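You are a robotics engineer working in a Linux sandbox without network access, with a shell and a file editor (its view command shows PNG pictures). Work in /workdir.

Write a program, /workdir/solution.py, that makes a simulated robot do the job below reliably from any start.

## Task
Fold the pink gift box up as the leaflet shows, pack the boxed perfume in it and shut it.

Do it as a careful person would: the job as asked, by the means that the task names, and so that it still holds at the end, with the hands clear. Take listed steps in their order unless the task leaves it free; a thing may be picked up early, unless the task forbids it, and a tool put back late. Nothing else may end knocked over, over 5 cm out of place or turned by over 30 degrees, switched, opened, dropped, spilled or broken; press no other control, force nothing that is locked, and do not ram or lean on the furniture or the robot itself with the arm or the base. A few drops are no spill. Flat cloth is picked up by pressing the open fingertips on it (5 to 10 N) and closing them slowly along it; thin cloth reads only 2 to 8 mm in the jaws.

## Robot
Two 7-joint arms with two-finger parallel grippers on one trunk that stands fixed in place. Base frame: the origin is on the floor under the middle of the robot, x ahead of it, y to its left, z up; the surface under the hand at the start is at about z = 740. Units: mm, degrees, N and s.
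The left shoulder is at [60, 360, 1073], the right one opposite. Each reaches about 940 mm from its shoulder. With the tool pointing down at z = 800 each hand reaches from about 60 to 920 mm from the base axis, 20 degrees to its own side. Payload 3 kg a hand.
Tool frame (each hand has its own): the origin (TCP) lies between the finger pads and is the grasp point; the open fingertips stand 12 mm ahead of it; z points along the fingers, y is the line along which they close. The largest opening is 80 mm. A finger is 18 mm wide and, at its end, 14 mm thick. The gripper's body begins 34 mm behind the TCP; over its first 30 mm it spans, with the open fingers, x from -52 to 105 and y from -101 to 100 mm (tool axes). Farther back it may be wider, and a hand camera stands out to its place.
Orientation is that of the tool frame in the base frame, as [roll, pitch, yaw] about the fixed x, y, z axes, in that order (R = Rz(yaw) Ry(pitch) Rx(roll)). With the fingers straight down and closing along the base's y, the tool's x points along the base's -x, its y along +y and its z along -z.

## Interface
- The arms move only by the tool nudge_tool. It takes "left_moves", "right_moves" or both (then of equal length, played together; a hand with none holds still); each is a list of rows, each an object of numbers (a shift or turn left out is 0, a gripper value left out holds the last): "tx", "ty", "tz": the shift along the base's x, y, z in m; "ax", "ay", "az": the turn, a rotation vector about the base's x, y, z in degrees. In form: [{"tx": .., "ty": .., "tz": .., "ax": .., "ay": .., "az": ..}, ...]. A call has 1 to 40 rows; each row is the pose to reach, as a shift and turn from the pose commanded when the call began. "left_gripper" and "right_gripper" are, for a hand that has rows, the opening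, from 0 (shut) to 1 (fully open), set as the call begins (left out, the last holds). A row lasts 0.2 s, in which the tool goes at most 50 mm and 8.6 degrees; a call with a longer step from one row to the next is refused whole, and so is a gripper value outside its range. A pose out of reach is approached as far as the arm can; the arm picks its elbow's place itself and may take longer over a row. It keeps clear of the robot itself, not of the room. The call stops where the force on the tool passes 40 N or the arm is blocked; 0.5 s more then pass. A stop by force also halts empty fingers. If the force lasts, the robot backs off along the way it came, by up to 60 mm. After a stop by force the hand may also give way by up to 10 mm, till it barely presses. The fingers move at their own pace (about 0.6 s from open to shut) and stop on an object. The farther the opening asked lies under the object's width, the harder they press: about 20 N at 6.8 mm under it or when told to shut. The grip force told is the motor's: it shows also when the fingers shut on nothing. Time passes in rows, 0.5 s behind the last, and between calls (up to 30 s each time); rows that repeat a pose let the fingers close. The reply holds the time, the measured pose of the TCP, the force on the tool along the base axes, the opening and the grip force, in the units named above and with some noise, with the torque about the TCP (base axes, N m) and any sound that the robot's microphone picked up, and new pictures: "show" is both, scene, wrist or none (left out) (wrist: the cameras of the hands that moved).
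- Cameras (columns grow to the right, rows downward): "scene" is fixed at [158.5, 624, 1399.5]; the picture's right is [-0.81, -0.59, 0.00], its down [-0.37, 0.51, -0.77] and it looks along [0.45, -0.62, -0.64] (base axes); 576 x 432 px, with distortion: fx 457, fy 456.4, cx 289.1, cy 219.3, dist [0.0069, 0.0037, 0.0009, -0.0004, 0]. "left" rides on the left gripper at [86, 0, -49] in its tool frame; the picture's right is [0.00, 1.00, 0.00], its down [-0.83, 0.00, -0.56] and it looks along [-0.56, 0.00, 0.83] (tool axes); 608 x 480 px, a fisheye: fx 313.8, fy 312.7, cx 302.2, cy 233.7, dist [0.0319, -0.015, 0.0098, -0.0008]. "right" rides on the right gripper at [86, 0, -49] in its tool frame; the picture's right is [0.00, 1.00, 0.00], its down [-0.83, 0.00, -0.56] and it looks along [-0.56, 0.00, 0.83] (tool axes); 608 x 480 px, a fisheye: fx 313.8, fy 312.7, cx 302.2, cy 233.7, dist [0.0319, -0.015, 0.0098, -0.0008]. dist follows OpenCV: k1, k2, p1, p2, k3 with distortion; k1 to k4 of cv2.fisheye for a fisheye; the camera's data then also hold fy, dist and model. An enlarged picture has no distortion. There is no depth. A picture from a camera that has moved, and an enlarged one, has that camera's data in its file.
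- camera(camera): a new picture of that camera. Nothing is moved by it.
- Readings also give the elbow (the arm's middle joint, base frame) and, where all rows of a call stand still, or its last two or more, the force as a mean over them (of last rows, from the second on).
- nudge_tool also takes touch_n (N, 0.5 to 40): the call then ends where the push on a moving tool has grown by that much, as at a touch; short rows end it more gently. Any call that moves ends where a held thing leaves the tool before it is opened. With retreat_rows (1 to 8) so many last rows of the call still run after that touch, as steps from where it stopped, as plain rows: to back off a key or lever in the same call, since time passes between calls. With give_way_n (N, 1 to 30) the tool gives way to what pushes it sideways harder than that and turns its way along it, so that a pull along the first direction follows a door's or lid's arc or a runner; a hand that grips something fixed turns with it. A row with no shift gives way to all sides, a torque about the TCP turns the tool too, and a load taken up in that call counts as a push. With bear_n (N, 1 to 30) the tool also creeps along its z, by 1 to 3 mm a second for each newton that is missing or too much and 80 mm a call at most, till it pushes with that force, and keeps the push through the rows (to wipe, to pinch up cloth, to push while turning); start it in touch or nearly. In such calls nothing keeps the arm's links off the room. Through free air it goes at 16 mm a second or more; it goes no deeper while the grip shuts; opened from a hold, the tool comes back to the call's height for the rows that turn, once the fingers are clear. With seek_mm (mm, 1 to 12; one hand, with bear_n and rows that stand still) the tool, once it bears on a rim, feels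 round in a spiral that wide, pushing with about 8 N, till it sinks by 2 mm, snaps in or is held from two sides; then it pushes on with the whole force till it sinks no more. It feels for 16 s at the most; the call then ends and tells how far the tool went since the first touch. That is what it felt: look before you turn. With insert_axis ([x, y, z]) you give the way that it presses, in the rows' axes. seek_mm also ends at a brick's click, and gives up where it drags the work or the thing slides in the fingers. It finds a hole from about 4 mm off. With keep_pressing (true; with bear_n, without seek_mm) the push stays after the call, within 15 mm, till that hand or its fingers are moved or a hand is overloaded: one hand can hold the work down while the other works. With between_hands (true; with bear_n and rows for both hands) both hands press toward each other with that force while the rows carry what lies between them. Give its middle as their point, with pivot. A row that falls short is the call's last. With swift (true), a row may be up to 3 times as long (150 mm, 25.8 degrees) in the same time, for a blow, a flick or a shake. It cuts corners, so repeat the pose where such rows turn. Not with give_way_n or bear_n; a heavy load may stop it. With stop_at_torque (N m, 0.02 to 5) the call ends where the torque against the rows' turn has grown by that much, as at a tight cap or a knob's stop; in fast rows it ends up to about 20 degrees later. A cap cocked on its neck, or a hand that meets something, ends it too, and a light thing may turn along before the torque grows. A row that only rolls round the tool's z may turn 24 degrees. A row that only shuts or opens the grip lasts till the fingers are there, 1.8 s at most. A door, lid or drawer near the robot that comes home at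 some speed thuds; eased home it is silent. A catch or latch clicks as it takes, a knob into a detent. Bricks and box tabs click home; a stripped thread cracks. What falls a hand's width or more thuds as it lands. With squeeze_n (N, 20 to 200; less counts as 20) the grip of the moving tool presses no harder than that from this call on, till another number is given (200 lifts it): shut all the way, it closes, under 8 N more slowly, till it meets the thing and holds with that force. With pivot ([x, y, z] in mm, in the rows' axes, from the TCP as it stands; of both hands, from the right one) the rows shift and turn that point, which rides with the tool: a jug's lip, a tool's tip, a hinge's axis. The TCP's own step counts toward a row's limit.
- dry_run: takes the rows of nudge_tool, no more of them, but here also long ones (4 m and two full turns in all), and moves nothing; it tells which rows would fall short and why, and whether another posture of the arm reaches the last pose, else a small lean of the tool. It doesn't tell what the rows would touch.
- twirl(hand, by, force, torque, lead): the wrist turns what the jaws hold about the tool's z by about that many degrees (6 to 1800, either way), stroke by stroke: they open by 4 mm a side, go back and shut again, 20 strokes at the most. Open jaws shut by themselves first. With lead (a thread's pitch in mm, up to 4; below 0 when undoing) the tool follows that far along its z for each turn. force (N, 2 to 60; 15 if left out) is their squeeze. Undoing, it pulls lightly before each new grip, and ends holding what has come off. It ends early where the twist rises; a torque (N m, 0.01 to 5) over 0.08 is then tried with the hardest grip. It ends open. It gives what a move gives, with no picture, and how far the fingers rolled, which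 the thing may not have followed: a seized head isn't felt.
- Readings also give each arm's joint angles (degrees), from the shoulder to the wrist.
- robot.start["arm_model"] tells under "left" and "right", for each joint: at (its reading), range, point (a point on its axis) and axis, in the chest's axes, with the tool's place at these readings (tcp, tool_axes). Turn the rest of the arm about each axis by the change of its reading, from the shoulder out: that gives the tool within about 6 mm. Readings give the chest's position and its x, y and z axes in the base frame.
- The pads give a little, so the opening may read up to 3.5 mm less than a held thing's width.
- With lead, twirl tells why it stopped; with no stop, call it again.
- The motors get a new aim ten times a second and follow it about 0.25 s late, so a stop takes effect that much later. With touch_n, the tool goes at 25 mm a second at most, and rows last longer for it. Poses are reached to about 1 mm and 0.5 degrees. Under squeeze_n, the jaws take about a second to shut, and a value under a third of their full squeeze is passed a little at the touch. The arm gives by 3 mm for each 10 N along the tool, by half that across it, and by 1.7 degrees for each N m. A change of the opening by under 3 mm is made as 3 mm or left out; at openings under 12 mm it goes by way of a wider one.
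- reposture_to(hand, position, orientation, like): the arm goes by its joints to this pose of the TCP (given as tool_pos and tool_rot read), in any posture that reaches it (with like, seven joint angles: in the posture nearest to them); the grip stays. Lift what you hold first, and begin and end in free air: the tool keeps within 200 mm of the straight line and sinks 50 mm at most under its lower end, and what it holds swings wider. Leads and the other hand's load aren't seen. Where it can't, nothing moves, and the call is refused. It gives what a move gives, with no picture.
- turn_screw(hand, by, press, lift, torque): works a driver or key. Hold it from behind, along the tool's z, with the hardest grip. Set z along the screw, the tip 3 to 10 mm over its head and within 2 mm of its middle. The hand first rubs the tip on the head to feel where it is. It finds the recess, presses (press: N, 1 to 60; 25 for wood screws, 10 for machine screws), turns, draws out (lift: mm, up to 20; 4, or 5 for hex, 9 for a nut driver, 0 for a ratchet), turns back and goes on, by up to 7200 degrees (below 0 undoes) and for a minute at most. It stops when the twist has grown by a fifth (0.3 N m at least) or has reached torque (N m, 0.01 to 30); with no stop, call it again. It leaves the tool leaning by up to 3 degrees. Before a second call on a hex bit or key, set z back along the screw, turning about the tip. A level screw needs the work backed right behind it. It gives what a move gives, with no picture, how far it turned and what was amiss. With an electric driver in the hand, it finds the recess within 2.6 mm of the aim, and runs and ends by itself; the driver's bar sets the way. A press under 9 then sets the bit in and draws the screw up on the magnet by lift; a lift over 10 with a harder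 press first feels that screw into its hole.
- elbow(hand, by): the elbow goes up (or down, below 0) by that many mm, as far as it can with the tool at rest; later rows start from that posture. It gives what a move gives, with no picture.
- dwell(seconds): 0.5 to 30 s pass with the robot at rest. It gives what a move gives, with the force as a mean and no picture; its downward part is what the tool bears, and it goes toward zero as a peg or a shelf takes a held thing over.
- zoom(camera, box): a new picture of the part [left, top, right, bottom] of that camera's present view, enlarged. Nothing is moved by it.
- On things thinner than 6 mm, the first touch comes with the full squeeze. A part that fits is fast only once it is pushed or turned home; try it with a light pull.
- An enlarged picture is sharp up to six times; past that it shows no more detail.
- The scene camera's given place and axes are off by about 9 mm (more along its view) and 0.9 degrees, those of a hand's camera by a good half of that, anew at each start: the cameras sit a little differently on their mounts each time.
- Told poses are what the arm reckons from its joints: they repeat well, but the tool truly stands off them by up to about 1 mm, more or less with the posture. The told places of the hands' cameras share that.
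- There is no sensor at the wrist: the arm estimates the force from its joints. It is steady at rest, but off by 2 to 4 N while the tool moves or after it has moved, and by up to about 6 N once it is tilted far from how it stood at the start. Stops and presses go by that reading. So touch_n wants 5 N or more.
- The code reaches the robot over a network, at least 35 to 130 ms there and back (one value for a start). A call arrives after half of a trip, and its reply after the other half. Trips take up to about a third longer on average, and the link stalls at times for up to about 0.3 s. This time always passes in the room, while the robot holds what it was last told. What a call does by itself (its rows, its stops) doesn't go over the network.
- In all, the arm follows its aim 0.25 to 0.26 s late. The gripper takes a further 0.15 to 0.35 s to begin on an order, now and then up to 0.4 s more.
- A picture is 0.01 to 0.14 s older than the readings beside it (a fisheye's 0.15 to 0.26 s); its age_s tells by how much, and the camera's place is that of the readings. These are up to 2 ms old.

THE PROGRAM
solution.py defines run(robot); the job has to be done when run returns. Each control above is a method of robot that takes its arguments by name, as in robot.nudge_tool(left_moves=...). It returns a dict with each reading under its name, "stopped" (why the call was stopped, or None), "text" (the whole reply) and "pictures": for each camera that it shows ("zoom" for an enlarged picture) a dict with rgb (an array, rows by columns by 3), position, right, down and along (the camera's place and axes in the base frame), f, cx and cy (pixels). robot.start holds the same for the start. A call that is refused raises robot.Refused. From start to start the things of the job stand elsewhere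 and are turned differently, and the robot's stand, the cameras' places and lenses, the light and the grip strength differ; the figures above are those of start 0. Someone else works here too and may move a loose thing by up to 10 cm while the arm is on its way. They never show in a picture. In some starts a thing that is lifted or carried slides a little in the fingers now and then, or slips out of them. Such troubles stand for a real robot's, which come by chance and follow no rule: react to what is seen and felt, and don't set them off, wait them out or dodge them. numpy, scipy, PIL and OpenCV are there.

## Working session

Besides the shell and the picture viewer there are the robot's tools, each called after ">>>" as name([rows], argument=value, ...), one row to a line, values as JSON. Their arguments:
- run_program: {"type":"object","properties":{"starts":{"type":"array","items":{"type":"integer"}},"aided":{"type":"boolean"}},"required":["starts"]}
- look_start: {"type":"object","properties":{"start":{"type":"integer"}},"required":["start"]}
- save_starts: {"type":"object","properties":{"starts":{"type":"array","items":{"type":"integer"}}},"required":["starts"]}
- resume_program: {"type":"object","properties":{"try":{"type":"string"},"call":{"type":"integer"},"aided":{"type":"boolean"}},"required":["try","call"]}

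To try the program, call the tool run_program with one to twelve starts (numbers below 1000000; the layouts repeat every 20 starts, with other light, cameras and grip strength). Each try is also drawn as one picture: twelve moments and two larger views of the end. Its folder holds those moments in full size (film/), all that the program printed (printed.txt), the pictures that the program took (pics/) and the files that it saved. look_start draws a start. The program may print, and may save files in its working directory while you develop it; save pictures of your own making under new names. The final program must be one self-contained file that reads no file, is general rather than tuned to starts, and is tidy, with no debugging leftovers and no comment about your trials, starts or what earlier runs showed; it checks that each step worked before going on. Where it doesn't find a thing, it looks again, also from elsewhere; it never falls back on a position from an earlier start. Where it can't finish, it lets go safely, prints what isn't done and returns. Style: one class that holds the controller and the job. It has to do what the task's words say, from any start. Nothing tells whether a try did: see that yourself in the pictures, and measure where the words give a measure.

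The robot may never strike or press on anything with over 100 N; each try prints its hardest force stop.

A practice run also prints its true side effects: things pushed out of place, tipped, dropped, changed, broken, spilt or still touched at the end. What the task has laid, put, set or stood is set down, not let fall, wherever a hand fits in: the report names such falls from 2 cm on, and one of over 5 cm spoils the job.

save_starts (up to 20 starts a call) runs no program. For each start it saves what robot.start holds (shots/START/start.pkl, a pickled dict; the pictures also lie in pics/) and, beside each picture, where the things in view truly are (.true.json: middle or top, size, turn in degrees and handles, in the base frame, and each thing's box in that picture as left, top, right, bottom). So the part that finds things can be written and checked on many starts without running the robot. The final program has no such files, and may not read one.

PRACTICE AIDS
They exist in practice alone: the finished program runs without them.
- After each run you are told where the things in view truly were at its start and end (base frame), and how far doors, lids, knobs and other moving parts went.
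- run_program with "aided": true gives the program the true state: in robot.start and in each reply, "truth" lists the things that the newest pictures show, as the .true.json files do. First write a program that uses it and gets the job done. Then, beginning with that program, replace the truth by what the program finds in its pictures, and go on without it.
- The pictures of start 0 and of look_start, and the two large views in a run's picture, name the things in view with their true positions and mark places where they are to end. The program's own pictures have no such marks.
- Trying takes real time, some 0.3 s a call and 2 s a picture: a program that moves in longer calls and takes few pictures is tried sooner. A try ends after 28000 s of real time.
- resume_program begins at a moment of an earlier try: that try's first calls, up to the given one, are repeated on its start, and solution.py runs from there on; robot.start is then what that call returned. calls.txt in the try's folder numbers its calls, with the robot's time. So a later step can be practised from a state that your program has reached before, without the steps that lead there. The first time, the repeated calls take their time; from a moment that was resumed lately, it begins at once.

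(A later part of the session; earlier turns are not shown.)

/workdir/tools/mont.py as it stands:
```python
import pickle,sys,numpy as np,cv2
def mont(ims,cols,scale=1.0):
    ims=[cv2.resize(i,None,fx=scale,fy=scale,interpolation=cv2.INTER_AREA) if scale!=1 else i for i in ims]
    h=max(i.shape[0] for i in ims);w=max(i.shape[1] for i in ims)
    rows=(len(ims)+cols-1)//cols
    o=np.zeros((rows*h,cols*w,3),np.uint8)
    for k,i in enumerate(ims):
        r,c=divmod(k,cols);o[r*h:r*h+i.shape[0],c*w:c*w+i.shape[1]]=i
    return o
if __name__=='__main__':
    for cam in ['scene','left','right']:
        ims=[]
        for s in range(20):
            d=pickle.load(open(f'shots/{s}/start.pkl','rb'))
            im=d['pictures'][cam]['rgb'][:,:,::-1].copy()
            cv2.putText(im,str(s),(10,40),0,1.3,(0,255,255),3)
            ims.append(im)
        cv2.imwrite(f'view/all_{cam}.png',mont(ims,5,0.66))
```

View /workdir/view/a.png

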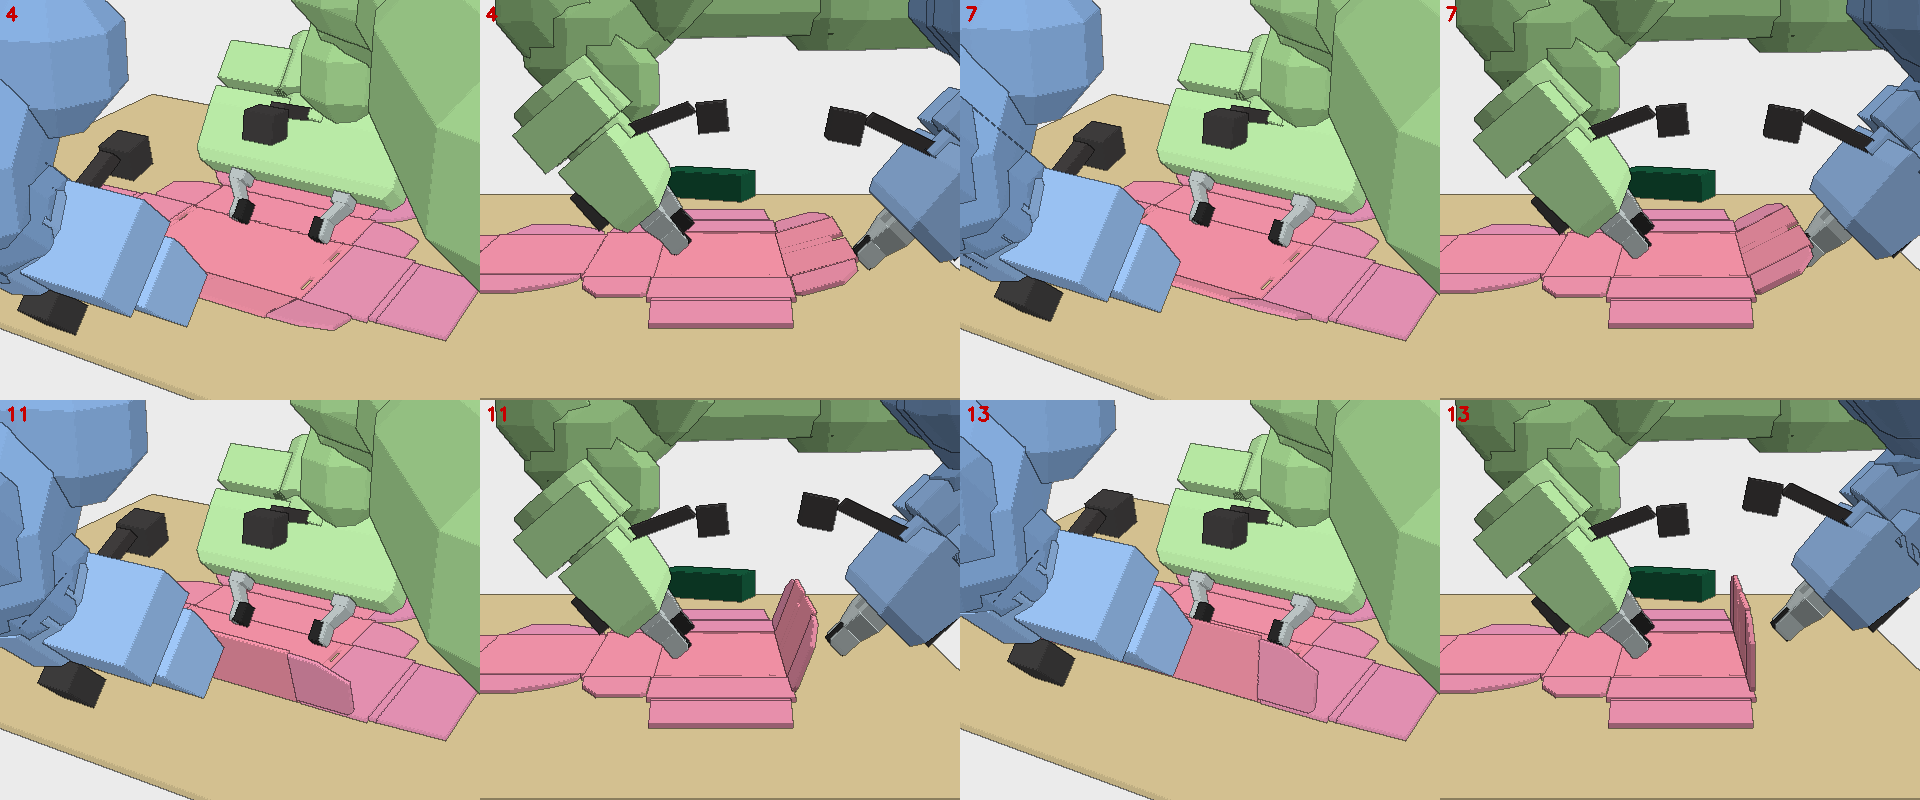

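```bash
cd /workdir && ls . exp sim tools runs && cat exp/lib.py && cat exp/e8.py && cat mk.sh p.sh
```

```text
.:
exp
mk.sh
p.sh
pics
runs
shots
sim
solution.py
start0
tools
view

exp:
e1.py
e2.py
e3.py
e4.py
e5.py
e6.py
e7.py
e8.py
lib.py

runs:
002_start16
003_start0
004_start0
005_start0
006_start0
007_start0
008_start0
009_start0
009_start11
010_start0
011_start0
012_start0

sim:
go.py
mock.py
model.py

tools:
geom_fit.py
mont.py
ortho.py
poses.json
import numpy as np, cv2, pickle, json
from scipy.spatial.transform import Rotation as Rot, Slerp
np.set_printoptions(precision=1,suppress=True,linewidth=200)
A=np.array
def unit(v):
    v=A(v,float);return v/np.linalg.norm(v)
def rx(d): return Rot.from_euler('x',d,degrees=True).as_matrix()
def ry(d): return Rot.from_euler('y',d,degrees=True).as_matrix()
def rz(d): return Rot.from_euler('z',d,degrees=True).as_matrix()
def frame(z,x):
    z=unit(z);x=A(x,float);x=unit(x-z*(x@z));return np.column_stack([x,np.cross(z,x),z])
DOWN=frame([0,0,-1],[-1,0,0])
L,R_='left','right'
def ang(Ra,Rb): return np.degrees(np.linalg.norm(Rot.from_matrix(Ra@Rb.T).as_rotvec()))
class Ctl:
    def __init__(s,robot):
        s.robot=robot;s.last=robot.start;s.cmd={h:s.meas(h) for h in (L,R_)};s.T={};s.n=0
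        s.note(robot.start)
    def note(s,r):
        if 'left_tool_pos' in r: s.last=r
        s.now={}
        for t in r.get('truth',[]) or []:
            n=t['name'].replace('pink gift box ','');s.T[n]=t;s.now[n]=t
        return r
    def meas(s,h):
        return A(s.last[h+'_tool_pos'],float),Rot.from_euler('xyz',s.last[h+'_tool_rot'],degrees=True).as_matrix()
    def setbox(s,x,y,yaw,z=740.):
        s.bo=A([x,y,z],float);s.bR=rz(yaw)
    def W(s,p,R=None):
        return (s.bo+s.bR@A(p,float),s.bR@R) if R is not None else s.bo+s.bR@A(p,float)
    def B(s,p): return s.bR.T@(A(p,float)-s.bo)
    def rows(s,paths,step,astep):
        n=max(len(p) for p in paths.values())
        cur={h:s.cmd[h] for h in paths};out={h:[] for h in paths}
        for i in range(n):
            k=1;tg={}
            for h,p in paths.items():
                tg[h]=p[min(i,len(p)-1)]
                k=max(k,int(np.ceil(np.linalg.norm(tg[h][0]-cur[h][0])/step-1e-6)),int(np.ceil(ang(tg[h][1],cur[h][1])/astep-1e-6)))
            for h in paths:
                rv=Rot.from_matrix(tg[h][1]@cur[h][1].T).as_rotvec()
                for j in range(1,k+1):
                    out[h].append((cur[h][0]+(tg[h][0]-cur[h][0])*j/k,Rot.from_rotvec(rv*j/k).as_matrix()@cur[h][1]))
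                cur[h]=tg[h]
        return out
    def enc(s,h,poses):
        p0,R0=s.cmd[h];o=[]
        for p,R in poses:
            d=(p-p0)/1000;rv=Rot.from_matrix(R@R0.T).as_rotvec(degrees=True)
            o.append(dict(tx=float(d[0]),ty=float(d[1]),tz=float(d[2]),ax=float(rv[0]),ay=float(rv[1]),az=float(rv[2])))
        return o
    def go(s,left=None,right=None,step=40,astep=8,gl=None,gr=None,show=None,tag='',**kw):
        paths={}
        for h,p,g in ((L,left,gl),(R_,right,gr)):
            if p is None and g is not None: p=[s.cmd[h]]*4
            if p is not None: paths[h]=[p] if isinstance(p,tuple) else list(p)
        rows=s.rows(paths,step,astep);n=len(next(iter(rows.values())));i=0
        while i<n:
            j=min(n,i+40)
            for k in range(i,j):
                if any(ang(rows[h][k][1],s.cmd[h][1])>170 for h in rows): j=k;break
            a=dict(kw)
            for h in rows: a[h+'_moves']=s.enc(h,rows[h][i:j])
            if gl is not None: a['left_gripper']=gl/80
            if gr is not None: a['right_gripper']=gr/80
            if show and j==n: a['show']=show
            r=s.note(s.robot.nudge_tool(**a));s.n+=1
            for h in rows: s.cmd[h]=rows[h][j-1]
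            i=j
            soft=any(k in kw for k in ('bear_n','give_way_n'))
            if r['stopped'] or soft:
                for h in rows: s.cmd[h]=s.meas(h)
            else:
                for h in rows:
                    if np.linalg.norm(s.meas(h)[0]-s.cmd[h][0])>8: print('  OFF',h,s.meas(h)[0]-s.cmd[h][0],ang(s.meas(h)[1],s.cmd[h][1]),r['text'][:300].split('clock')[0])
            if r['stopped']: break
        if tag is not None or r['stopped']: s.report(tag,list(rows),r)
        return r
    def report(s,tag,hs,r):
        o=f'[{s.n}] {tag} t={r["clock"]:.0f}'
        for h in hs:
            if hasattr(s,'bo'): o+=f' {h[0].upper()} p={s.B(s.meas(h)[0])} e={s.bR.T@(s.meas(h)[0]-s.cmd[h][0])} F={s.bR.T@A(r[h+"_wrist_force"])} o={r[h+"_opening"]}'
            else: o+=f' {h[0].upper()} p={s.meas(h)[0]} F={r[h+"_wrist_force"]}'
        if r['stopped']: o+=' STOP '+str(r['stopped']).replace('the force on the tool changed by as much as was asked','touch').split(';')[0][:110]
        for k in r:
            if 'sound' in k or 'heard' in k: o+=f' {k}={r[k]}'
        print(o,s.angles(False) if s.now else '')
    SHORT={'front wall':'F','back wall':'B','lid':'LID','tuck flap':'TUCK','left front ear':'lfe','right front ear':'rfe','left back ear':'lbe','right back ear':'rbe','left outer wall':'lo','right outer wall':'ro','left wall top':'lt','right wall top':'rt','left inner wall':'li','right inner wall':'ri','left lid wing':'lw','right lid wing':'rw'}
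    def angles(s,pr=True):
        o=' '.join(f'{v}={s.now[k]["now"]:.0f}' for k,v in s.SHORT.items() if k in s.now and abs(s.now[k]['now'])>0.5)
        b=s.now.get('pink gift box')
        o=f"| {o} | {[int(v) for v in b['centre']]} {b['yaw']:.0f} {b['tilt']}" if b else '| '+o
        if pr: print('      ',o)
        return o
    def cam(s,c='scene'):
        r=s.note(s.robot.camera(camera=c));s.n+=1;print(f'[{s.n}] cam {c}');s.angles();return r
    def zoom(s,c,box):
        s.n+=1;return s.note(s.robot.zoom(camera=c,box=[int(b) for b in box]))
    def dwell(s,t):
        s.n+=1;r=s.note(s.robot.dwell(seconds=t));s.report('dwell',[L,R_],r);return r
def project(pic,P):
    P=np.atleast_2d(P)-A(pic['position']);x=P@A(pic['right']);y=P@A(pic['down']);z=P@A(pic['along'])
    f=pic['f'];fy=pic.get('fy',f);d=pic.get('dist')
    if pic.get('model')=='fisheye':
        r=np.hypot(x,y)+1e-12;t=np.arctan2(r,z);t=t*(1+d[0]*t**2+d[1]*t**4+d[2]*t**6+d[3]*t**8);u=x/r*t;v=y/r*t
    else:
        u=x/z;v=y/z
        if d is not None:
            r2=u*u+v*v;k=1+d[0]*r2+d[1]*r2**2+d[4]*r2**3
            u,v=u*k+2*d[2]*u*v+d[3]*(r2+2*u*u),v*k+d[2]*(r2+2*v*v)+2*d[3]*u*v
    return np.column_stack([pic['cx']+f*u,pic['cy']+fy*v])
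def truebox(c):
    M={'pink gift box':('centre',(0,0)),'front wall':('pivot',(0.15,-54)),'back wall':('pivot',(-0.1,54)),'left outer wall':('pivot',(-88.3,-0.3)),'right outer wall':('pivot',(88.25,0.05)),'inside':('top',(-0.1,3.9))}
    a=[];b=[]
    for n,(k,p) in M.items():
        if n in c.now: a.append(p);b.append(c.now[n][k][:2])
    for n,p,par in (('left wall top',(-146.2,-0.5),['left outer wall']),('right wall top',(146.3,0.2),['right outer wall']),('lid',(-0.3,111.9),['back wall'])):
        if n in c.now and all(q in c.now for q in par):
            t=np.radians(c.now[par[0]]['now']);p0=A(M[par[0]][1]);a.append(p0+(A(p)-p0)*np.cos(t));b.append(c.now[n]['pivot'][:2])
    a=A(a);b=A(b);a0=a-a.mean(0);b0=b-b.mean(0)
    y=np.degrees(np.arctan2((a0[:,0]*b0[:,1]-a0[:,1]*b0[:,0]).sum(),(a0*b0).sum()))
    o=b.mean(0)-rz(y)[:2,:2]@a.mean(0);c.setbox(o[0],o[1],y);return A([o[0],o[1],y])
def run(robot):
    c=Ctl(robot);truebox(c);W=c.W;go=c.go
    def at(p,R,loc): return W(A(p,float)-R@A(loc,float),R)
    def lean(a,dx,dy): return frame([-dx*np.sin(np.radians(a)),-dy*np.sin(np.radians(a)),-np.cos(np.radians(a))],[-dx,-dy,0])
    Rr=lean(40,0,1);lo=[-9,0,12];hi=[9,0,12]
    up=lambda h,z:(c.cmd[h][0]+A([0,0,z]),c.cmd[h][1])
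    go(left=up(L,120),right=up(R_,120),gl=0,gr=70,tag='up')
    Rl=lean(45,0,-1);X=-45
    go(left=[(c.cmd[L][0],rz(-90)@c.cmd[L][1]),at([X,-135,100],Rl,hi)],right=at([20,40,100],Rr,lo),tag='turn')
    go(left=[at([X,-125,z],Rl,lo) for z in (30,8,2,1)],right=[at([20,40,z],Rr,lo) for z in (30,12,7,6)],tag='down')
    go(right=[c.cmd[R_]]*6,bear_n=15,insert_axis=[0,0,-1],keep_pressing=True,tag='hold');truebox(c)
    def arc(a,r=42): t=np.radians(a);return at([X,-54-r*np.cos(t)-1.5*np.sin(t),max(13.5,1.5+r*np.sin(t))],Rl,hi)
    a=20
    for top in (50,75,100,125,150):
        go(left=[arc(b) for b in np.linspace(a,top,(top-a)//15+2)],step=15,tag=f'fold {top}')
        a=max(20,top-65)
        go(left=[arc(b) for b in np.linspace(top,a,5)],step=20,tag='off')
    c.dwell(6)
#!/bin/bash
cat "$@" > /workdir/solution.py
#!/bin/bash
d=$(ls -d /workdir/runs/* | tail -${1:-1} | head -1); echo $d; cut -c1-${2:-230} $d/printed.txt
```

```bash
cd /workdir && cat sim/model.py && cat sim/go.py
```

```text
"""My own rough model of the blank, hands and arms (from measurements), for offline planning."""
import numpy as np, pickle, cv2
from scipy.spatial import ConvexHull
from scipy.spatial.transform import Rotation as Rot
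A=np.array
T=3.0
def rect(x0,x1,y0,y1): return [(x0,y0),(x1,y0),(x1,y1),(x0,y1)]
def mir(p,sx=1,sy=1): return [(x*sx,y*sy) for x,y in p]
EAR=[(85,57),(131,57),(135,61),(135,94),(110,107.5),(85,109.5)]
WING=[(77,114.5),(87,116),(97,122),(107,133),(116,146),(124,160),(124,194),(77,210)]
TUCK=[(-72,216.6),(72,216.6),(72,247),(70,256),(63,264),(52,268),(-52,268),(-63,264),(-70,256),(-72,247)]
# name: parent, pivot, axis, polygons, crease length
PAN={'base':(None,(0,0),None,[rect(-78.5,78.5,-54,54)]+[mir(r,s) for s in(1,-1) for r in (rect(83.6,88,-54,54),rect(78.5,83.6,-17,17),rect(78.5,83.6,39.5,54),rect(78.5,83.6,-54,-39.5))],0),
 'front wall':('base',(0,-54),(-1,0,0),[rect(-85,-11,-112,-54),rect(11,85,-112,-54),rect(-11,11,-101,-54)],170),
 'back wall':('base',(0,54),(1,0,0),[rect(-85,85,54,111.9)],170),
 'lid':('back wall',(0,111.9),(1,0,0),[rect(-77,77,111.9,216.6)],154),
 'tuck flap':('lid',(0,216.6),(1,0,0),[TUCK],144)}
for n,s in (('left',-1),('right',1)):
    ax=(0,-s,0)
    PAN[n+' front ear']=('front wall',(85*s,-83),ax,[mir(EAR,s,-1)],52)
    PAN[n+' back ear']=('back wall',(85*s,83),ax,[mir(EAR,s)],52)
    PAN[n+' outer wall']=('base',(88.3*s,0),ax,[mir(rect(88.3,146.3,-55,55),s)],108)
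    PAN[n+' wall top']=(n+' outer wall',(146.3*s,0),ax,[mir(rect(146.3,153.05,-51,51),s)],102)
    PAN[n+' inner wall']=(n+' wall top',(153.05*s,0),ax,[mir([(153.05,-51),(209,-48),(209,48),(153.05,51)],s)],102)
    PAN[n+' lid wing']=('lid',(77*s,163),ax,[mir(WING,s)],95)
def prism(p,z0=-T/2,z1=T/2): return A([(x,y,z) for x,y in p for z in (z0,z1)],float)
def box(x0,x1,y0,y1,z0,z1): return prism(rect(x0,x1,y0,y1),z0,z1)
def cyl(r,z0,z1,n=12): return prism([(r*np.cos(a),r*np.sin(a)) for a in np.arange(n)*2*np.pi/n],z0,z1)
def caps(a,b,r):
    d=A([(np.cos(u)*np.cos(v),np.sin(u)*np.cos(v),np.sin(v)) for u in np.arange(8)*np.pi/4 for v in (-1.1,-0.4,0.4,1.1)])*r*1.05
    return np.vstack([d+a,d+b])
def roty(d): return Rot.from_euler('y',d,degrees=True).as_matrix()
HAND={'body':np.vstack([box(-16,16,-94,94,-34,-35),box(-20,20,-101,100,-44,-45),box(-25,25,-101,100,-90,-107)]),
      'housing':box(-52,-29,-14,14,-44,-83),
      'camera':box(-13,13,-14,14,-22,3)@roty(-34).T+A([86,0,-49]),
      'stalk':np.vstack([box(24,26,-6,6,-90,-101),box(80,82,-6,6,-70,-81)]),
      'flange':cyl(32,-90,-113),'link7':cyl(45,-113,-170),'pilot':box(-34,34,30,96,-113,-152),'cable':box(-12,12,-101,-40,-100,-126)}
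FINGER={'pad':box(-8.7,8.7,0,9,-6.5,12),
        'tip':np.vstack([box(-8.75,8.75,9,13.5,-6.5,9),box(-6,6,9,13.3,11.9,12)]),
        'shank':np.vstack([box(-8.75,8.75,6,14,-6.4,-6.5),box(-10.5,10.5,17,26,-24,-24.1)]),
        'root':box(-10.5,10.5,11,26,-24,-34)}
def panel_frames(ang):
    """rigid map (R,t) of each panel's flat coordinates into the box frame (z from the table)."""
    out={'base':(np.eye(3),A([0,0,T/2]))}
    def get(n):
        if n not in out:
            par,pv,ax,_,_=PAN[n];Rp,tp=get(par);r=Rot.from_rotvec(A(ax)*np.radians(ang.get(n,0))).as_matrix();p=A([*pv,0.])
            out[n]=(Rp@r,tp+Rp@(p-r@p))
        return out[n]
    for n in PAN: get(n)
    return out
class Arm:
    def __init__(s,m,chest=(0,0,1073)):
        s.at=A(m['at']);s.rng=A(m['range']);s.pt=A(m['point'])+chest;s.ax=A(m['axis']);s.ax/=np.linalg.norm(s.ax,axis=1)[:,None]
        s.tcp=A(m['tcp'])+chest;u,_,v=np.linalg.svd(A(m['tool_axes']).T);s.R=u@v
    def fk(s,q):
        R=np.eye(3);t=np.zeros(3);P=[];X=[];rs=Rot.from_rotvec(s.ax*np.radians(q-s.at)[:,None]).as_matrix()
        for i in range(7):
            P.append(R@s.pt[i]+t);X.append(R@s.ax[i]);t=t+R@(s.pt[i]-rs[i]@s.pt[i]);R=R@rs[i]
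        return R@s.tcp+t,R@s.R,A(P),A(X)
    def ik(s,q,p,R,it=30):
        q=A(q,float).copy();lo,hi=s.rng.T
        for k in range(it):
            p0,R0,P,X=s.fk(q);e=np.r_[(p-p0)/300,Rot.from_matrix(R@R0.T).as_rotvec()]
            J=np.vstack([np.cross(X,p0-P).T/300,X.T]);Ji=J.T@np.linalg.inv(J@J.T+1e-4*np.eye(6))
            g=np.radians(np.clip(lo+25-q,0,None)-np.clip(q-hi+25,0,None))*0.15;g[2]-=0.01*np.radians(q[2])
            dq=Ji@e+(np.eye(7)-Ji@J)@g*(k<it-4)
            q=np.clip(q+np.degrees(dq)*min(1,0.3/(np.abs(dq).max()+1e-9)),lo,hi)
            if np.linalg.norm(e)<3e-4 and np.abs(dq).max()<2e-3: break
        p0,R0,_,_=s.fk(q)
        return q,np.linalg.norm(p-p0),np.degrees(np.linalg.norm(Rot.from_matrix(R@R0.T).as_rotvec()))
    def capsules(s,q):
        p,R,P,X=s.fk(q);z=R[:,2];w=P[5];el=P[3];f=(w-el)/np.linalg.norm(w-el)
        return [(P[0],P[2],65),(el-X[3]*30,el+X[3]*30,62),(el,el+f*170,60),(el+f*170,w,42),(w-X[5]*45,w+X[5]*45,50),(w,p-z*207,52),(p-z*160,p-z*255,46)]
def render(solids,eye,at,size=(640,480),f=900):
    w,h=size;eye=A(eye,float);a=A(at)-eye;a=a/np.linalg.norm(a);r=np.cross(a,[0,0,1.]) if abs(a[2])<0.9999 else A([1.,0,0]);r/=np.linalg.norm(r);d=np.cross(a,r)
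    C=np.stack([r,d,a]);img=np.full((h,w,3),235,np.uint8);zb=np.zeros((h,w),np.float32);idb=np.zeros((h,w),np.int32);light=A([0.3,-0.5,0.8])
    for k,(V,col) in enumerate(solids):
        H=ConvexHull(V);Q=(V-eye)@C.T
        if Q[:,2].min()<20: continue
        uv=Q[:,:2]/Q[:,2:]*f+[w/2,h/2]
        for tri,eq in zip(H.simplices,H.equations):
            if eq[:3]@eye+eq[3]<=0: continue
            p=uv[tri];x0,y0=np.maximum(np.floor(p.min(0)).astype(int),0);x1,y1=np.minimum(np.ceil(p.max(0)).astype(int)+1,[w,h])
            if x1<=x0 or y1<=y0: continue
            m=np.zeros((y1-y0,x1-x0),np.uint8);cv2.fillConvexPoly(m,np.round((p-[x0,y0])*8).astype(np.int32),1,shift=3)
            n=C@eq[:3];dd=-(eq[:3]@eye+eq[3])
            iz=(n[0]*(np.arange(x0,x1)[None]-w/2)/f+n[1]*(np.arange(y0,y1)[:,None]-h/2)/f+n[2])/dd
            iz=np.clip(iz,1/Q[tri,2].max(),1/Q[tri,2].min())
            mm=(m>0)&(iz>zb[y0:y1,x0:x1]);zb[y0:y1,x0:x1][mm]=iz[mm]
            img[y0:y1,x0:x1][mm]=np.clip(A(col)*(0.72+0.3*eq[:3]@light),0,255);idb[y0:y1,x0:x1][mm]=hash(tuple(col))%100000+1
    e=np.zeros((h,w),bool);e[1:]|=idb[1:]!=idb[:-1];e[:,1:]|=idb[:,1:]!=idb[:,:-1];img[e]=img[e]//2
    return img
def blank_solids(ang,R=np.eye(3),o=np.zeros(3)):
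    out=[]
    for i,(n,(Rp,tp)) in enumerate(panel_frames(ang).items()):
        for p in PAN[n][3]: out.append(((prism(p)@Rp.T+tp)@R.T+o,(170+i,150,250-i)))
    return out
def hand_solids(p,R,g,col):
    out=[(V@R.T+p,(60,60,60+i) if n in('housing','camera','stalk') else tuple(c-i for c in col)) for i,(n,V) in enumerate(HAND.items())]
    for s in (1,-1):
        for n,V in FINGER.items(): out.append((((V+[0,g/2,0])*[1,s,1])@R.T+p,(40,40,40) if n=='pad' else (200,200,190)))
    return out
def segdist(a,b,c,d):
    t=np.linspace(0,1,12)[:,None];P=a+(b-a)*t;e=d-c;u=np.clip((P-c)@e/(e@e+1e-9),0,1)[:,None]
    return np.linalg.norm(P-c-u*e,axis=1).min()
import sys,time;sys.path.insert(0,'/workdir/sim')
from mock import *
def code(*files):
    g={};exec(compile(''.join(open('/workdir/'+f).read() for f in files),'sol','exec'),g);return g
```

```bash
cd /workdir && cat sim/mock.py && cat tools/poses.json
```

```text
import mujoco, numpy as np, pickle, json, sys, cv2, os
sys.path.insert(0,'/workdir/sim');sys.path.insert(0,'/workdir/tools')
from model import *
from mont import mont
class Refused(Exception): pass
PAR=dict(k=0.33/170,yld=16.5,hard=0.15,fric=0.004/170,mu_card=0.5,mu_table=0.4,mu_pad=1.0,mu_finger=1.0,dens=0.45,lo=-30,hi=175)
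def vs(V): return ' '.join(f'{v:.6f}' for v in (A(V)/1000).ravel())
def build(P,perf):
    assets=[];cnt=[0]
    def geom(V,attr):
        V=A(V,float);lo,hi=V.min(0),V.max(0)
        if len(V)==8 and all(np.all((np.abs(v-lo)<1e-6)|(np.abs(v-hi)<1e-6)) for v in V): return f'<geom type="box" pos="{vs((lo+hi)/2)}" size="{vs((hi-lo)/2)}" {attr}/>'
        cnt[0]+=1;assets.append(f'<mesh name="m{cnt[0]}" vertex="{vs(V)}"/>');return f'<geom type="mesh" mesh="m{cnt[0]}" {attr}/>'
    def body(n):
        par,pv,ax,polys,ln=PAN[n];p=A([*pv,0.]);pp=A([*PAN[par][1],0.]) if par else p
        s=f'<body name="{n}" pos="{vs(p-pp)}">'
        s+=f'<joint name="{n}" axis="{ax[0]} {ax[1]} 0" stiffness="{P["k"]*ln}" damping="{P["k"]*ln*0.02}" armature="1e-5" frictionloss="{P["fric"]*ln}" range="{P["lo"]} {P["hi"]}"/>' if par else '<freejoint name="base"/>'
        for q in polys: s+=geom(prism(q)-p,f'density="{P["dens"]/0.003}" friction="{P["mu_card"]}" contype="1" conaffinity="1"')
        return s+''.join(body(c) for c in PAN if PAN[c][0]==n)+'</body>'
    hands='';act=''
    for h,bit in (('left',2),('right',4)):
        at=f'contype="{bit}" conaffinity="{1+(6-bit)}" priority="2" mass="0"'
        hands+=f'<body name="{h}_t" mocap="true"><site name="{h}_t"/></body><body name="{h}" gravcomp="1"><joint type="free" name="{h}" damping="0"/><inertial pos="0 0 0" mass="2" diaginertia="0.02 0.02 0.02"/><site name="{h}"/>'
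        for n,V in HAND.items(): hands+=geom(V,at+f' name="{h} {n}" friction="0.5"')
        for sg in (1,-1):
            hands+=f'<body name="{h}{sg}" gravcomp="1"><inertial pos="0 0 0" mass="0.3" diaginertia="1e-4 1e-4 1e-4"/><joint type="slide" name="{h}{sg}" axis="0 {sg} 0" damping="60"/>'
            for n,V in FINGER.items(): hands+=geom((V*[1,sg,1]),at+f' name="{h} {n}{sg}" friction="{P["mu_pad"] if n=="pad" else P["mu_finger"]}"')
            hands+='</body>'
        hands+='</body>'
        for i in range(6):
            g=[0]*6;g[i]=1;kp,kv=(3500,150) if i<3 else (34,1.5)
            act+=f'<position site="{h}" refsite="{h}_t" gear="{" ".join(map(str,g))}" kp="{kp}" kv="{kv}"/>'
        act+=f'<position name="g{h}" joint="{h}1" kp="12000" forcerange="-40 40"/>'
    b=body('base')
    eq=''.join(f'<joint joint1="{h}1" joint2="{h}-1" solref="0.004 1" solimp="0.99 0.999 0.001"/>' for h in ('left','right'))
    return f'''<mujoco><option timestep="0.001" integrator="implicitfast" cone="elliptic" impratio="10"/><default><geom solref="0.003 1" solimp="0.98 0.999 0.0005"/></default><asset>{"".join(assets)}</asset><worldbody>
<geom name="table" type="plane" size="2 2 1" pos="0 0 0.74" friction="{P["mu_table"]}" priority="1" contype="1" conaffinity="1"/>{b}
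<body name="perfume" pos="{vs(perf[:3])}" euler="0 0 {perf[3]}"><freejoint/><geom type="box" size="0.0525 0.0225 0.016" mass="0.1" friction="0.5"/></body>{hands}</worldbody><equality>{eq}</equality><actuator>{act}</actuator></mujoco>'''
def wxyz(R): q=Rot.from_matrix(R).as_quat();return np.r_[q[3],q[:3]]
class Mock:
    Refused=Refused
    def __init__(s,start=0,pose=None,ang=None,**par):
        s.P=P={**PAR,**par};st=pickle.load(open(f'/workdir/shots/{start}/start.pkl','rb'));s.st=st
        pose=pose or json.load(open('/workdir/tools/poses.json'))[str(start)]
        pf=[t for c in ('scene','left','right') for t in json.load(open(f'/workdir/shots/{start}/pics/000_{c}.true.json'))['things'] if t['name']=='boxed perfume'][0]
        s.m=m=mujoco.MjModel.from_xml_string(build(P,[*pf['centre'],pf['yaw']]));s.d=d=mujoco.MjData(m)
        d.joint('base').qpos[:]=[pose[0]/1000,pose[1]/1000,0.7415,*wxyz(Rot.from_euler('z',pose[2],degrees=True).as_matrix())]
        s.names=[n for n in PAN if n!='base'];s.qi=A([m.joint(n).qposadr[0] for n in s.names]);s.peak=np.zeros(len(s.names))
        for n,a in (ang or {}).items(): d.joint(n).qpos[0]=m.qpos_spring[m.joint(n).qposadr[0]]=np.radians(a)
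        s.cmd={};s.g={};s.gcur={};s.keep={};s.arm={};s.q={};s.sq={};s.lag={}
        for h in ('left','right'):
            s.cmd[h]=(A(st[h+'_tool_pos']),Rot.from_euler('xyz',st[h+'_tool_rot'],degrees=True).as_matrix());s.g[h]=s.gcur[h]=80.
            d.joint(h).qpos[:]=[*s.cmd[h][0]/1000,*wxyz(s.cmd[h][1])];d.joint(h+'1').qpos[0]=d.joint(h+'-1').qpos[0]=0.04
            s.arm[h]=Arm(st['arm_model'][h]);s.q[h]=A(st[h+'_joint angles']);s.aim(h,*s.cmd[h])
        s.frames=[];s.warn={};s.ncall=0;s.film=False;s.armcheck=True;s.verbose=True
        s.run(0.1);s.start={**st,**s.reply(None)}
    def aim(s,h,p,R):
        i=s.m.body(h+'_t').mocapid[0];s.d.mocap_pos[i]=p/1000;s.d.mocap_quat[i]=wxyz(R)
    def pose(s,h): b=s.d.body(h);return b.xpos*1000,b.xmat.reshape(3,3).copy()
    def force(s,h):
        f=np.zeros(3);c6=np.zeros(6);root=s.m.body(h).id;d=s.d
        if not d.ncon: return f
        r=s.m.body_rootid[s.m.geom_bodyid[d.contact.geom]]==root
        for i in np.nonzero(r.any(1))[0]:
            mujoco.mj_contactForce(s.m,d,i,c6);f+=(d.contact.frame[i].reshape(3,3).T@c6[:3])*(1 if r[i,1] else -1)
        return f
    def run(s,t):
        m,d,P=s.m,s.d,s.P
        for _ in range(max(1,int(round(t/0.01)))):
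            for h in s.g:
                s.gcur[h]+=np.clip(s.g[h]-s.gcur[h],-1.4,1.4);d.actuator('g'+h).ctrl[0]=s.gcur[h]/2000
            mujoco.mj_step(m,d,10)
            q=d.qpos[s.qi];s.peak=np.maximum(s.peak,np.abs(q));y=np.radians(P['yld'])+P['hard']*np.maximum(s.peak-np.radians(P['yld']),0)
            m.qpos_spring[s.qi]=np.clip(m.qpos_spring[s.qi],q-y,q+y)
    def watch(s):
        m,d=s.m,s.d
        for g in d.contact.geom:
            n=[m.geom(i).name or m.body(m.geom_bodyid[i]).name for i in g]
            hb=[x.split(' ')[0] in('left','right') and x.split(' ')[1] in HAND for x in n]
            both=all(m.geom_contype[i]>1 for i in g)
            if any(hb) or both: s.warn.setdefault('touch '+' / '.join(n),'')
    def arms(s):
        if not s.armcheck: return
        for h in s.q:
            q,e,ea=s.arm[h].ik(s.q[h],*s.pose(h));s.q[h]=q;mg=np.minimum(q-s.arm[h].rng[:,0],s.arm[h].rng[:,1]-q)
            if e>2 or ea>1: s.warn[h+' unreachable']=f'{e:.0f} {ea:.0f} {q.round()}'
            elif mg.min()<4: s.warn[h+' near limit']=f'{q.round()}'
        C={h:s.arm[h].capsules(s.q[h]) for h in s.q}
        for h in s.q:
            p,R=s.pose(h);C[h]=C[h]+[(p+R@[0,-76,-66],p+R@[0,76,-66],30),(p+R@[0,60,-132],p+R@[0,0,-135],38),(p+R@[90,0,-57],p+R@[30,0,-92],17),(p+R@[-40,0,-56],p+R@[-40,0,-72],16)]
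        dm,i,j=min((segdist(a,b,c,e)-r-t,i,j) for i,(a,b,r) in enumerate(C['left']) for j,(c,e,t) in enumerate(C['right']))
        if dm<25 and dm<s.warn.get('arms close',(99,))[0]: s.warn['arms close']=(round(dm),i,j)
        for h in s.q:
            lo=min(min(a[2],b[2])-r for a,b,r in C[h][:7])-740
            if lo<25: s.warn[h+' arm low']=round(lo)
    def nudge_tool(s,left_moves=None,right_moves=None,left_gripper=None,right_gripper=None,show=None,touch_n=None,bear_n=None,insert_axis=None,keep_pressing=False,squeeze_n=None,swift=False,**kw):
        assert not kw,kw
        rows={h:r for h,r in (('left',left_moves),('right',right_moves)) if r};n=len(next(iter(rows.values())));assert 1<=n<=40 and all(len(r)==n for r in rows.values())
        path={}
        for h,g in (('left',left_gripper),('right',right_gripper)):
            if h in rows:
                if g is not None: s.g[h]=g*80
                s.keep.pop(h,None);p0,R0=s.cmd[h]
                path[h]=[(p0,R0)]+[(p0+1000*A([r.get(k,0) for k in('tx','ty','tz')]),Rot.from_rotvec([r.get(k,0) for k in('ax','ay','az')],degrees=True).as_matrix()@R0) for r in rows[h]]
                for a,b in zip(path[h],path[h][1:]):
                    if np.linalg.norm(a[0]-b[0])>50.01 or np.linalg.norm(Rot.from_matrix(b[1]@a[1].T).as_rotvec(degrees=True))>8.61: raise Refused('row too long')
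                if squeeze_n: s.m.actuator('g'+h).forcerange[:]=[-2*min(squeeze_n,70),2*min(squeeze_n,70)]
            elif h not in s.keep and np.linalg.norm(s.force(h))>3: s.cmd[h]=s.pose(h);s.aim(h,*s.cmd[h])
        f0={h:s.force(h) for h in rows};stop=None;off={h:np.zeros(3) for h in rows}
        def creep(h,ax,fn,dt): return ax*np.clip((fn+s.force(h)@ax)*2.0,-16,16)*dt
        def tick(dt):
            for h,(ax,fn) in s.keep.items(): s.cmd[h]=(s.cmd[h][0]+creep(h,ax,fn,dt),s.cmd[h][1]);s.aim(h,*s.cmd[h])
            s.run(dt)
        for i in range(n+(2 if bear_n else 0)):
            i0,i1=min(i,n),min(i+1,n)
            k=10 if not touch_n else max(10,int(max(np.linalg.norm(path[h][i1][0]-path[h][i0][0]) for h in rows)/25/0.02))
            for j in range(1,k+1):
                for h in rows:
                    a,b=path[h][i0],path[h][i1]
                    if bear_n: off[h]+=creep(h,A(insert_axis,float)/np.linalg.norm(insert_axis) if insert_axis is not None else a[1][:,2],bear_n,0.02)
                    s.cmd[h]=(a[0]+(b[0]-a[0])*j/k+off[h],Rot.from_rotvec(Rot.from_matrix(b[1]@a[1].T).as_rotvec()*j/k).as_matrix()@a[1]);s.aim(h,*s.cmd[h])
                tick(0.02)
                if j%2==0:
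                    for h in s.cmd:
                        f=s.force(h)
                        if np.linalg.norm(f)>40: stop=f'stopped in row {i+1} ({h} hand): the force on the tool passed its limit at 40 N';s.keep={}
                        elif touch_n and h in rows and np.linalg.norm(f-f0[h])>touch_n: stop=f'stopped in row {i+1} ({h} hand): the force on the tool changed by as much as was asked'
                if stop: break
            s.watch();s.arms()
            if s.film: s.snap(f'{s.ncall+1}.{i+1}')
            if stop: break
        if stop:
            for h in rows: s.cmd[h]=s.pose(h);s.aim(h,*s.cmd[h])
        elif keep_pressing:
            for h in rows: s.keep[h]=(A(insert_axis,float)/np.linalg.norm(insert_axis) if insert_axis is not None else s.cmd[h][1][:,2],bear_n)
        for _ in range(15): tick(0.02)
        s.d.time+=0.3
        return s.reply(stop)
    def angles(s): return dict(zip(s.names,np.degrees(s.d.qpos[s.qi])))
    def state(s):
        p,R=s.pose('base');return dict(ang=s.angles(),R=R,o=p-R@[0,0,T/2],hands={h:(*s.pose(h),s.d.joint(h+'1').qpos[0]*2000) for h in s.g},q=dict(s.q),perf=s.pose('perfume'))
    def snap(s,tag): s.frames.append((tag,s.state()))
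    def reply(s,stop):
        r={'stopped':stop,'clock':s.d.time,'text':'','pictures':{}};s.ncall+=1
        for h in s.g:
            p,R=s.pose(h);r[h+'_tool_pos']=list(p);r[h+'_tool_rot']=list(Rot.from_matrix(R).as_euler('xyz',degrees=True));r[h+'_wrist_force']=r[h+'_mean force']=list(s.force(h))
            r[h+'_opening']=round(s.d.joint(h+'1').qpos[0]*2000,1);r[h+'_joint angles']=list(s.q[h]);r[h+'_grasp_force']=abs(s.d.actuator('g'+h).force[0])/2
        p,R=s.pose('base');yaw=np.degrees(np.arctan2(R[1,0],R[0,0]))
        tr=[dict(name='pink gift box',centre=list(p),yaw=yaw,tilt=round(np.degrees(np.arccos(min(1,R[2,2])))))]
        for n,a in s.angles().items(): tr.append(dict(name='pink gift box '+n,now=a,pivot=list(s.d.body(n).xpos*1000)))
        p,R=s.pose('perfume');tr.append(dict(name='boxed perfume',centre=list(p),yaw=np.degrees(np.arctan2(R[1,0],R[0,0]))));r['truth']=tr
        if s.warn and s.verbose: print('    !!',s.warn)
        s.warn={}
        if not s.film: s.snap(str(s.ncall-1))
        return r
    def dwell(s,seconds): s.run(min(seconds,1));return s.reply(None)
    def camera(s,camera): return s.reply(None)
    def zoom(s,camera,box): return s.reply(None)
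    def save(s,f): pickle.dump(({k:getattr(s,k) for k in('cmd','g','gcur','keep','q','peak')},s.d.qpos.copy(),s.m.qpos_spring.copy(),s.d.time),open(f,'wb'))
    def load(s,f):
        a,q,sp,t=pickle.load(open(f,'rb'));s.__dict__.update(a);s.d.qpos[:]=q;s.m.qpos_spring[:]=sp;s.d.time=t
        for h in s.g: s.aim(h,*s.cmd[h])
        s.run(0.1);s.frames=[];s.ncall=0;s.start={**s.st,**s.reply(None)}
def draw(st,arm,az=-60,el=25,dist=800,size=(480,400),f=900,at=(0,0,50),arms=True):
    yaw=np.arctan2(st['R'][1,0],st['R'][0,0]);Rb=Rot.from_euler('z',yaw).as_matrix();o=A([*st['o'][:2],740])
    S=blank_solids(st['ang'],st['R'],st['o'])
    for h,col in (('left',(250,200,160)),('right',(170,240,190))):
        S+=hand_solids(*st['hands'][h],col)
        if arms: S+=[(caps(*c),tuple(x-20-i for x in col)) for i,c in enumerate(arm[h].capsules(st['q'][h])) if i>1]
    if 'perf' in st: S.append((box(-52.5,52.5,-22.5,22.5,-16,16)@st['perf'][1].T+st['perf'][0],(60,90,20)))
    S=[((V-o)@Rb,c) for V,c in S]+[(box(-330,330,-200,330,-5,-0.1),(150,200,220))]
    a,e=np.radians([az,el]);return render(S,A(at)+dist*A([np.cos(a)*np.cos(e),np.sin(a)*np.cos(e),np.sin(e)]),at,size,f)
def sheet(frames,arm,out,views=({},),cols=4,**kw):
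    ims=[]
    for tag,st in frames:
        for v in views:
            im=draw(st,arm,**{**kw,**v});cv2.putText(im,str(tag),(5,20),0,0.6,(0,0,200),2);ims.append(im)
    cv2.imwrite(out,mont(ims,cols))
{"0": [532.216125098473, 153.25438946286025, -79.643568273105], "1": [475.73928966002165, 266.82471193967785, -88.4407776155882], "2": [395.79213721832224, 89.36853814476433, -117.76967301121917], "3": [446.95233561325847, 86.89911603407896, -54.82353585251141], "4": [484.8152201827021, 163.88547794718912, -66.90567544296968], "5": [533.6941578590378, 6.99960600360988, -115.68030190493356], "6": [367.48370551015546, 228.7397233183697, -74.1784238252294], "7": [430.94153563535417, 167.6211641581265, -133.52247009864257], "8": [445.79124158072875, 101.28766129017474, -71.92591520893693], "9": [587.3333248984657, 192.05874888853654, -87.66446960472756], "10": [516.8169054934476, 151.75540058560406, -43.64745784314989], "11": [493.2345890887989, 186.16245023240137, -82.52481274839576], "12": [471.7830883442984, 171.97861931946701, -40.88615991278266], "13": [387.1028335704037, 72.26064175349536, -86.33281642729732], "14": [426.07574835331553, 90.80713574833348, -113.07431977945383], "15": [437.8408365747712, 256.2807749507545, -54.624558169597364], "16": [496.06098959198107, 250.97555431996773, -137.78504055658442], "17": [596.9923179972452, 159.0235709168242, -85.41735087369156], "18": [427.7680648693108, 192.80913581998135, -121.78345173117246], "19": [394.21003919411083, 106.35885278678899, -118.27390674267498]}
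```

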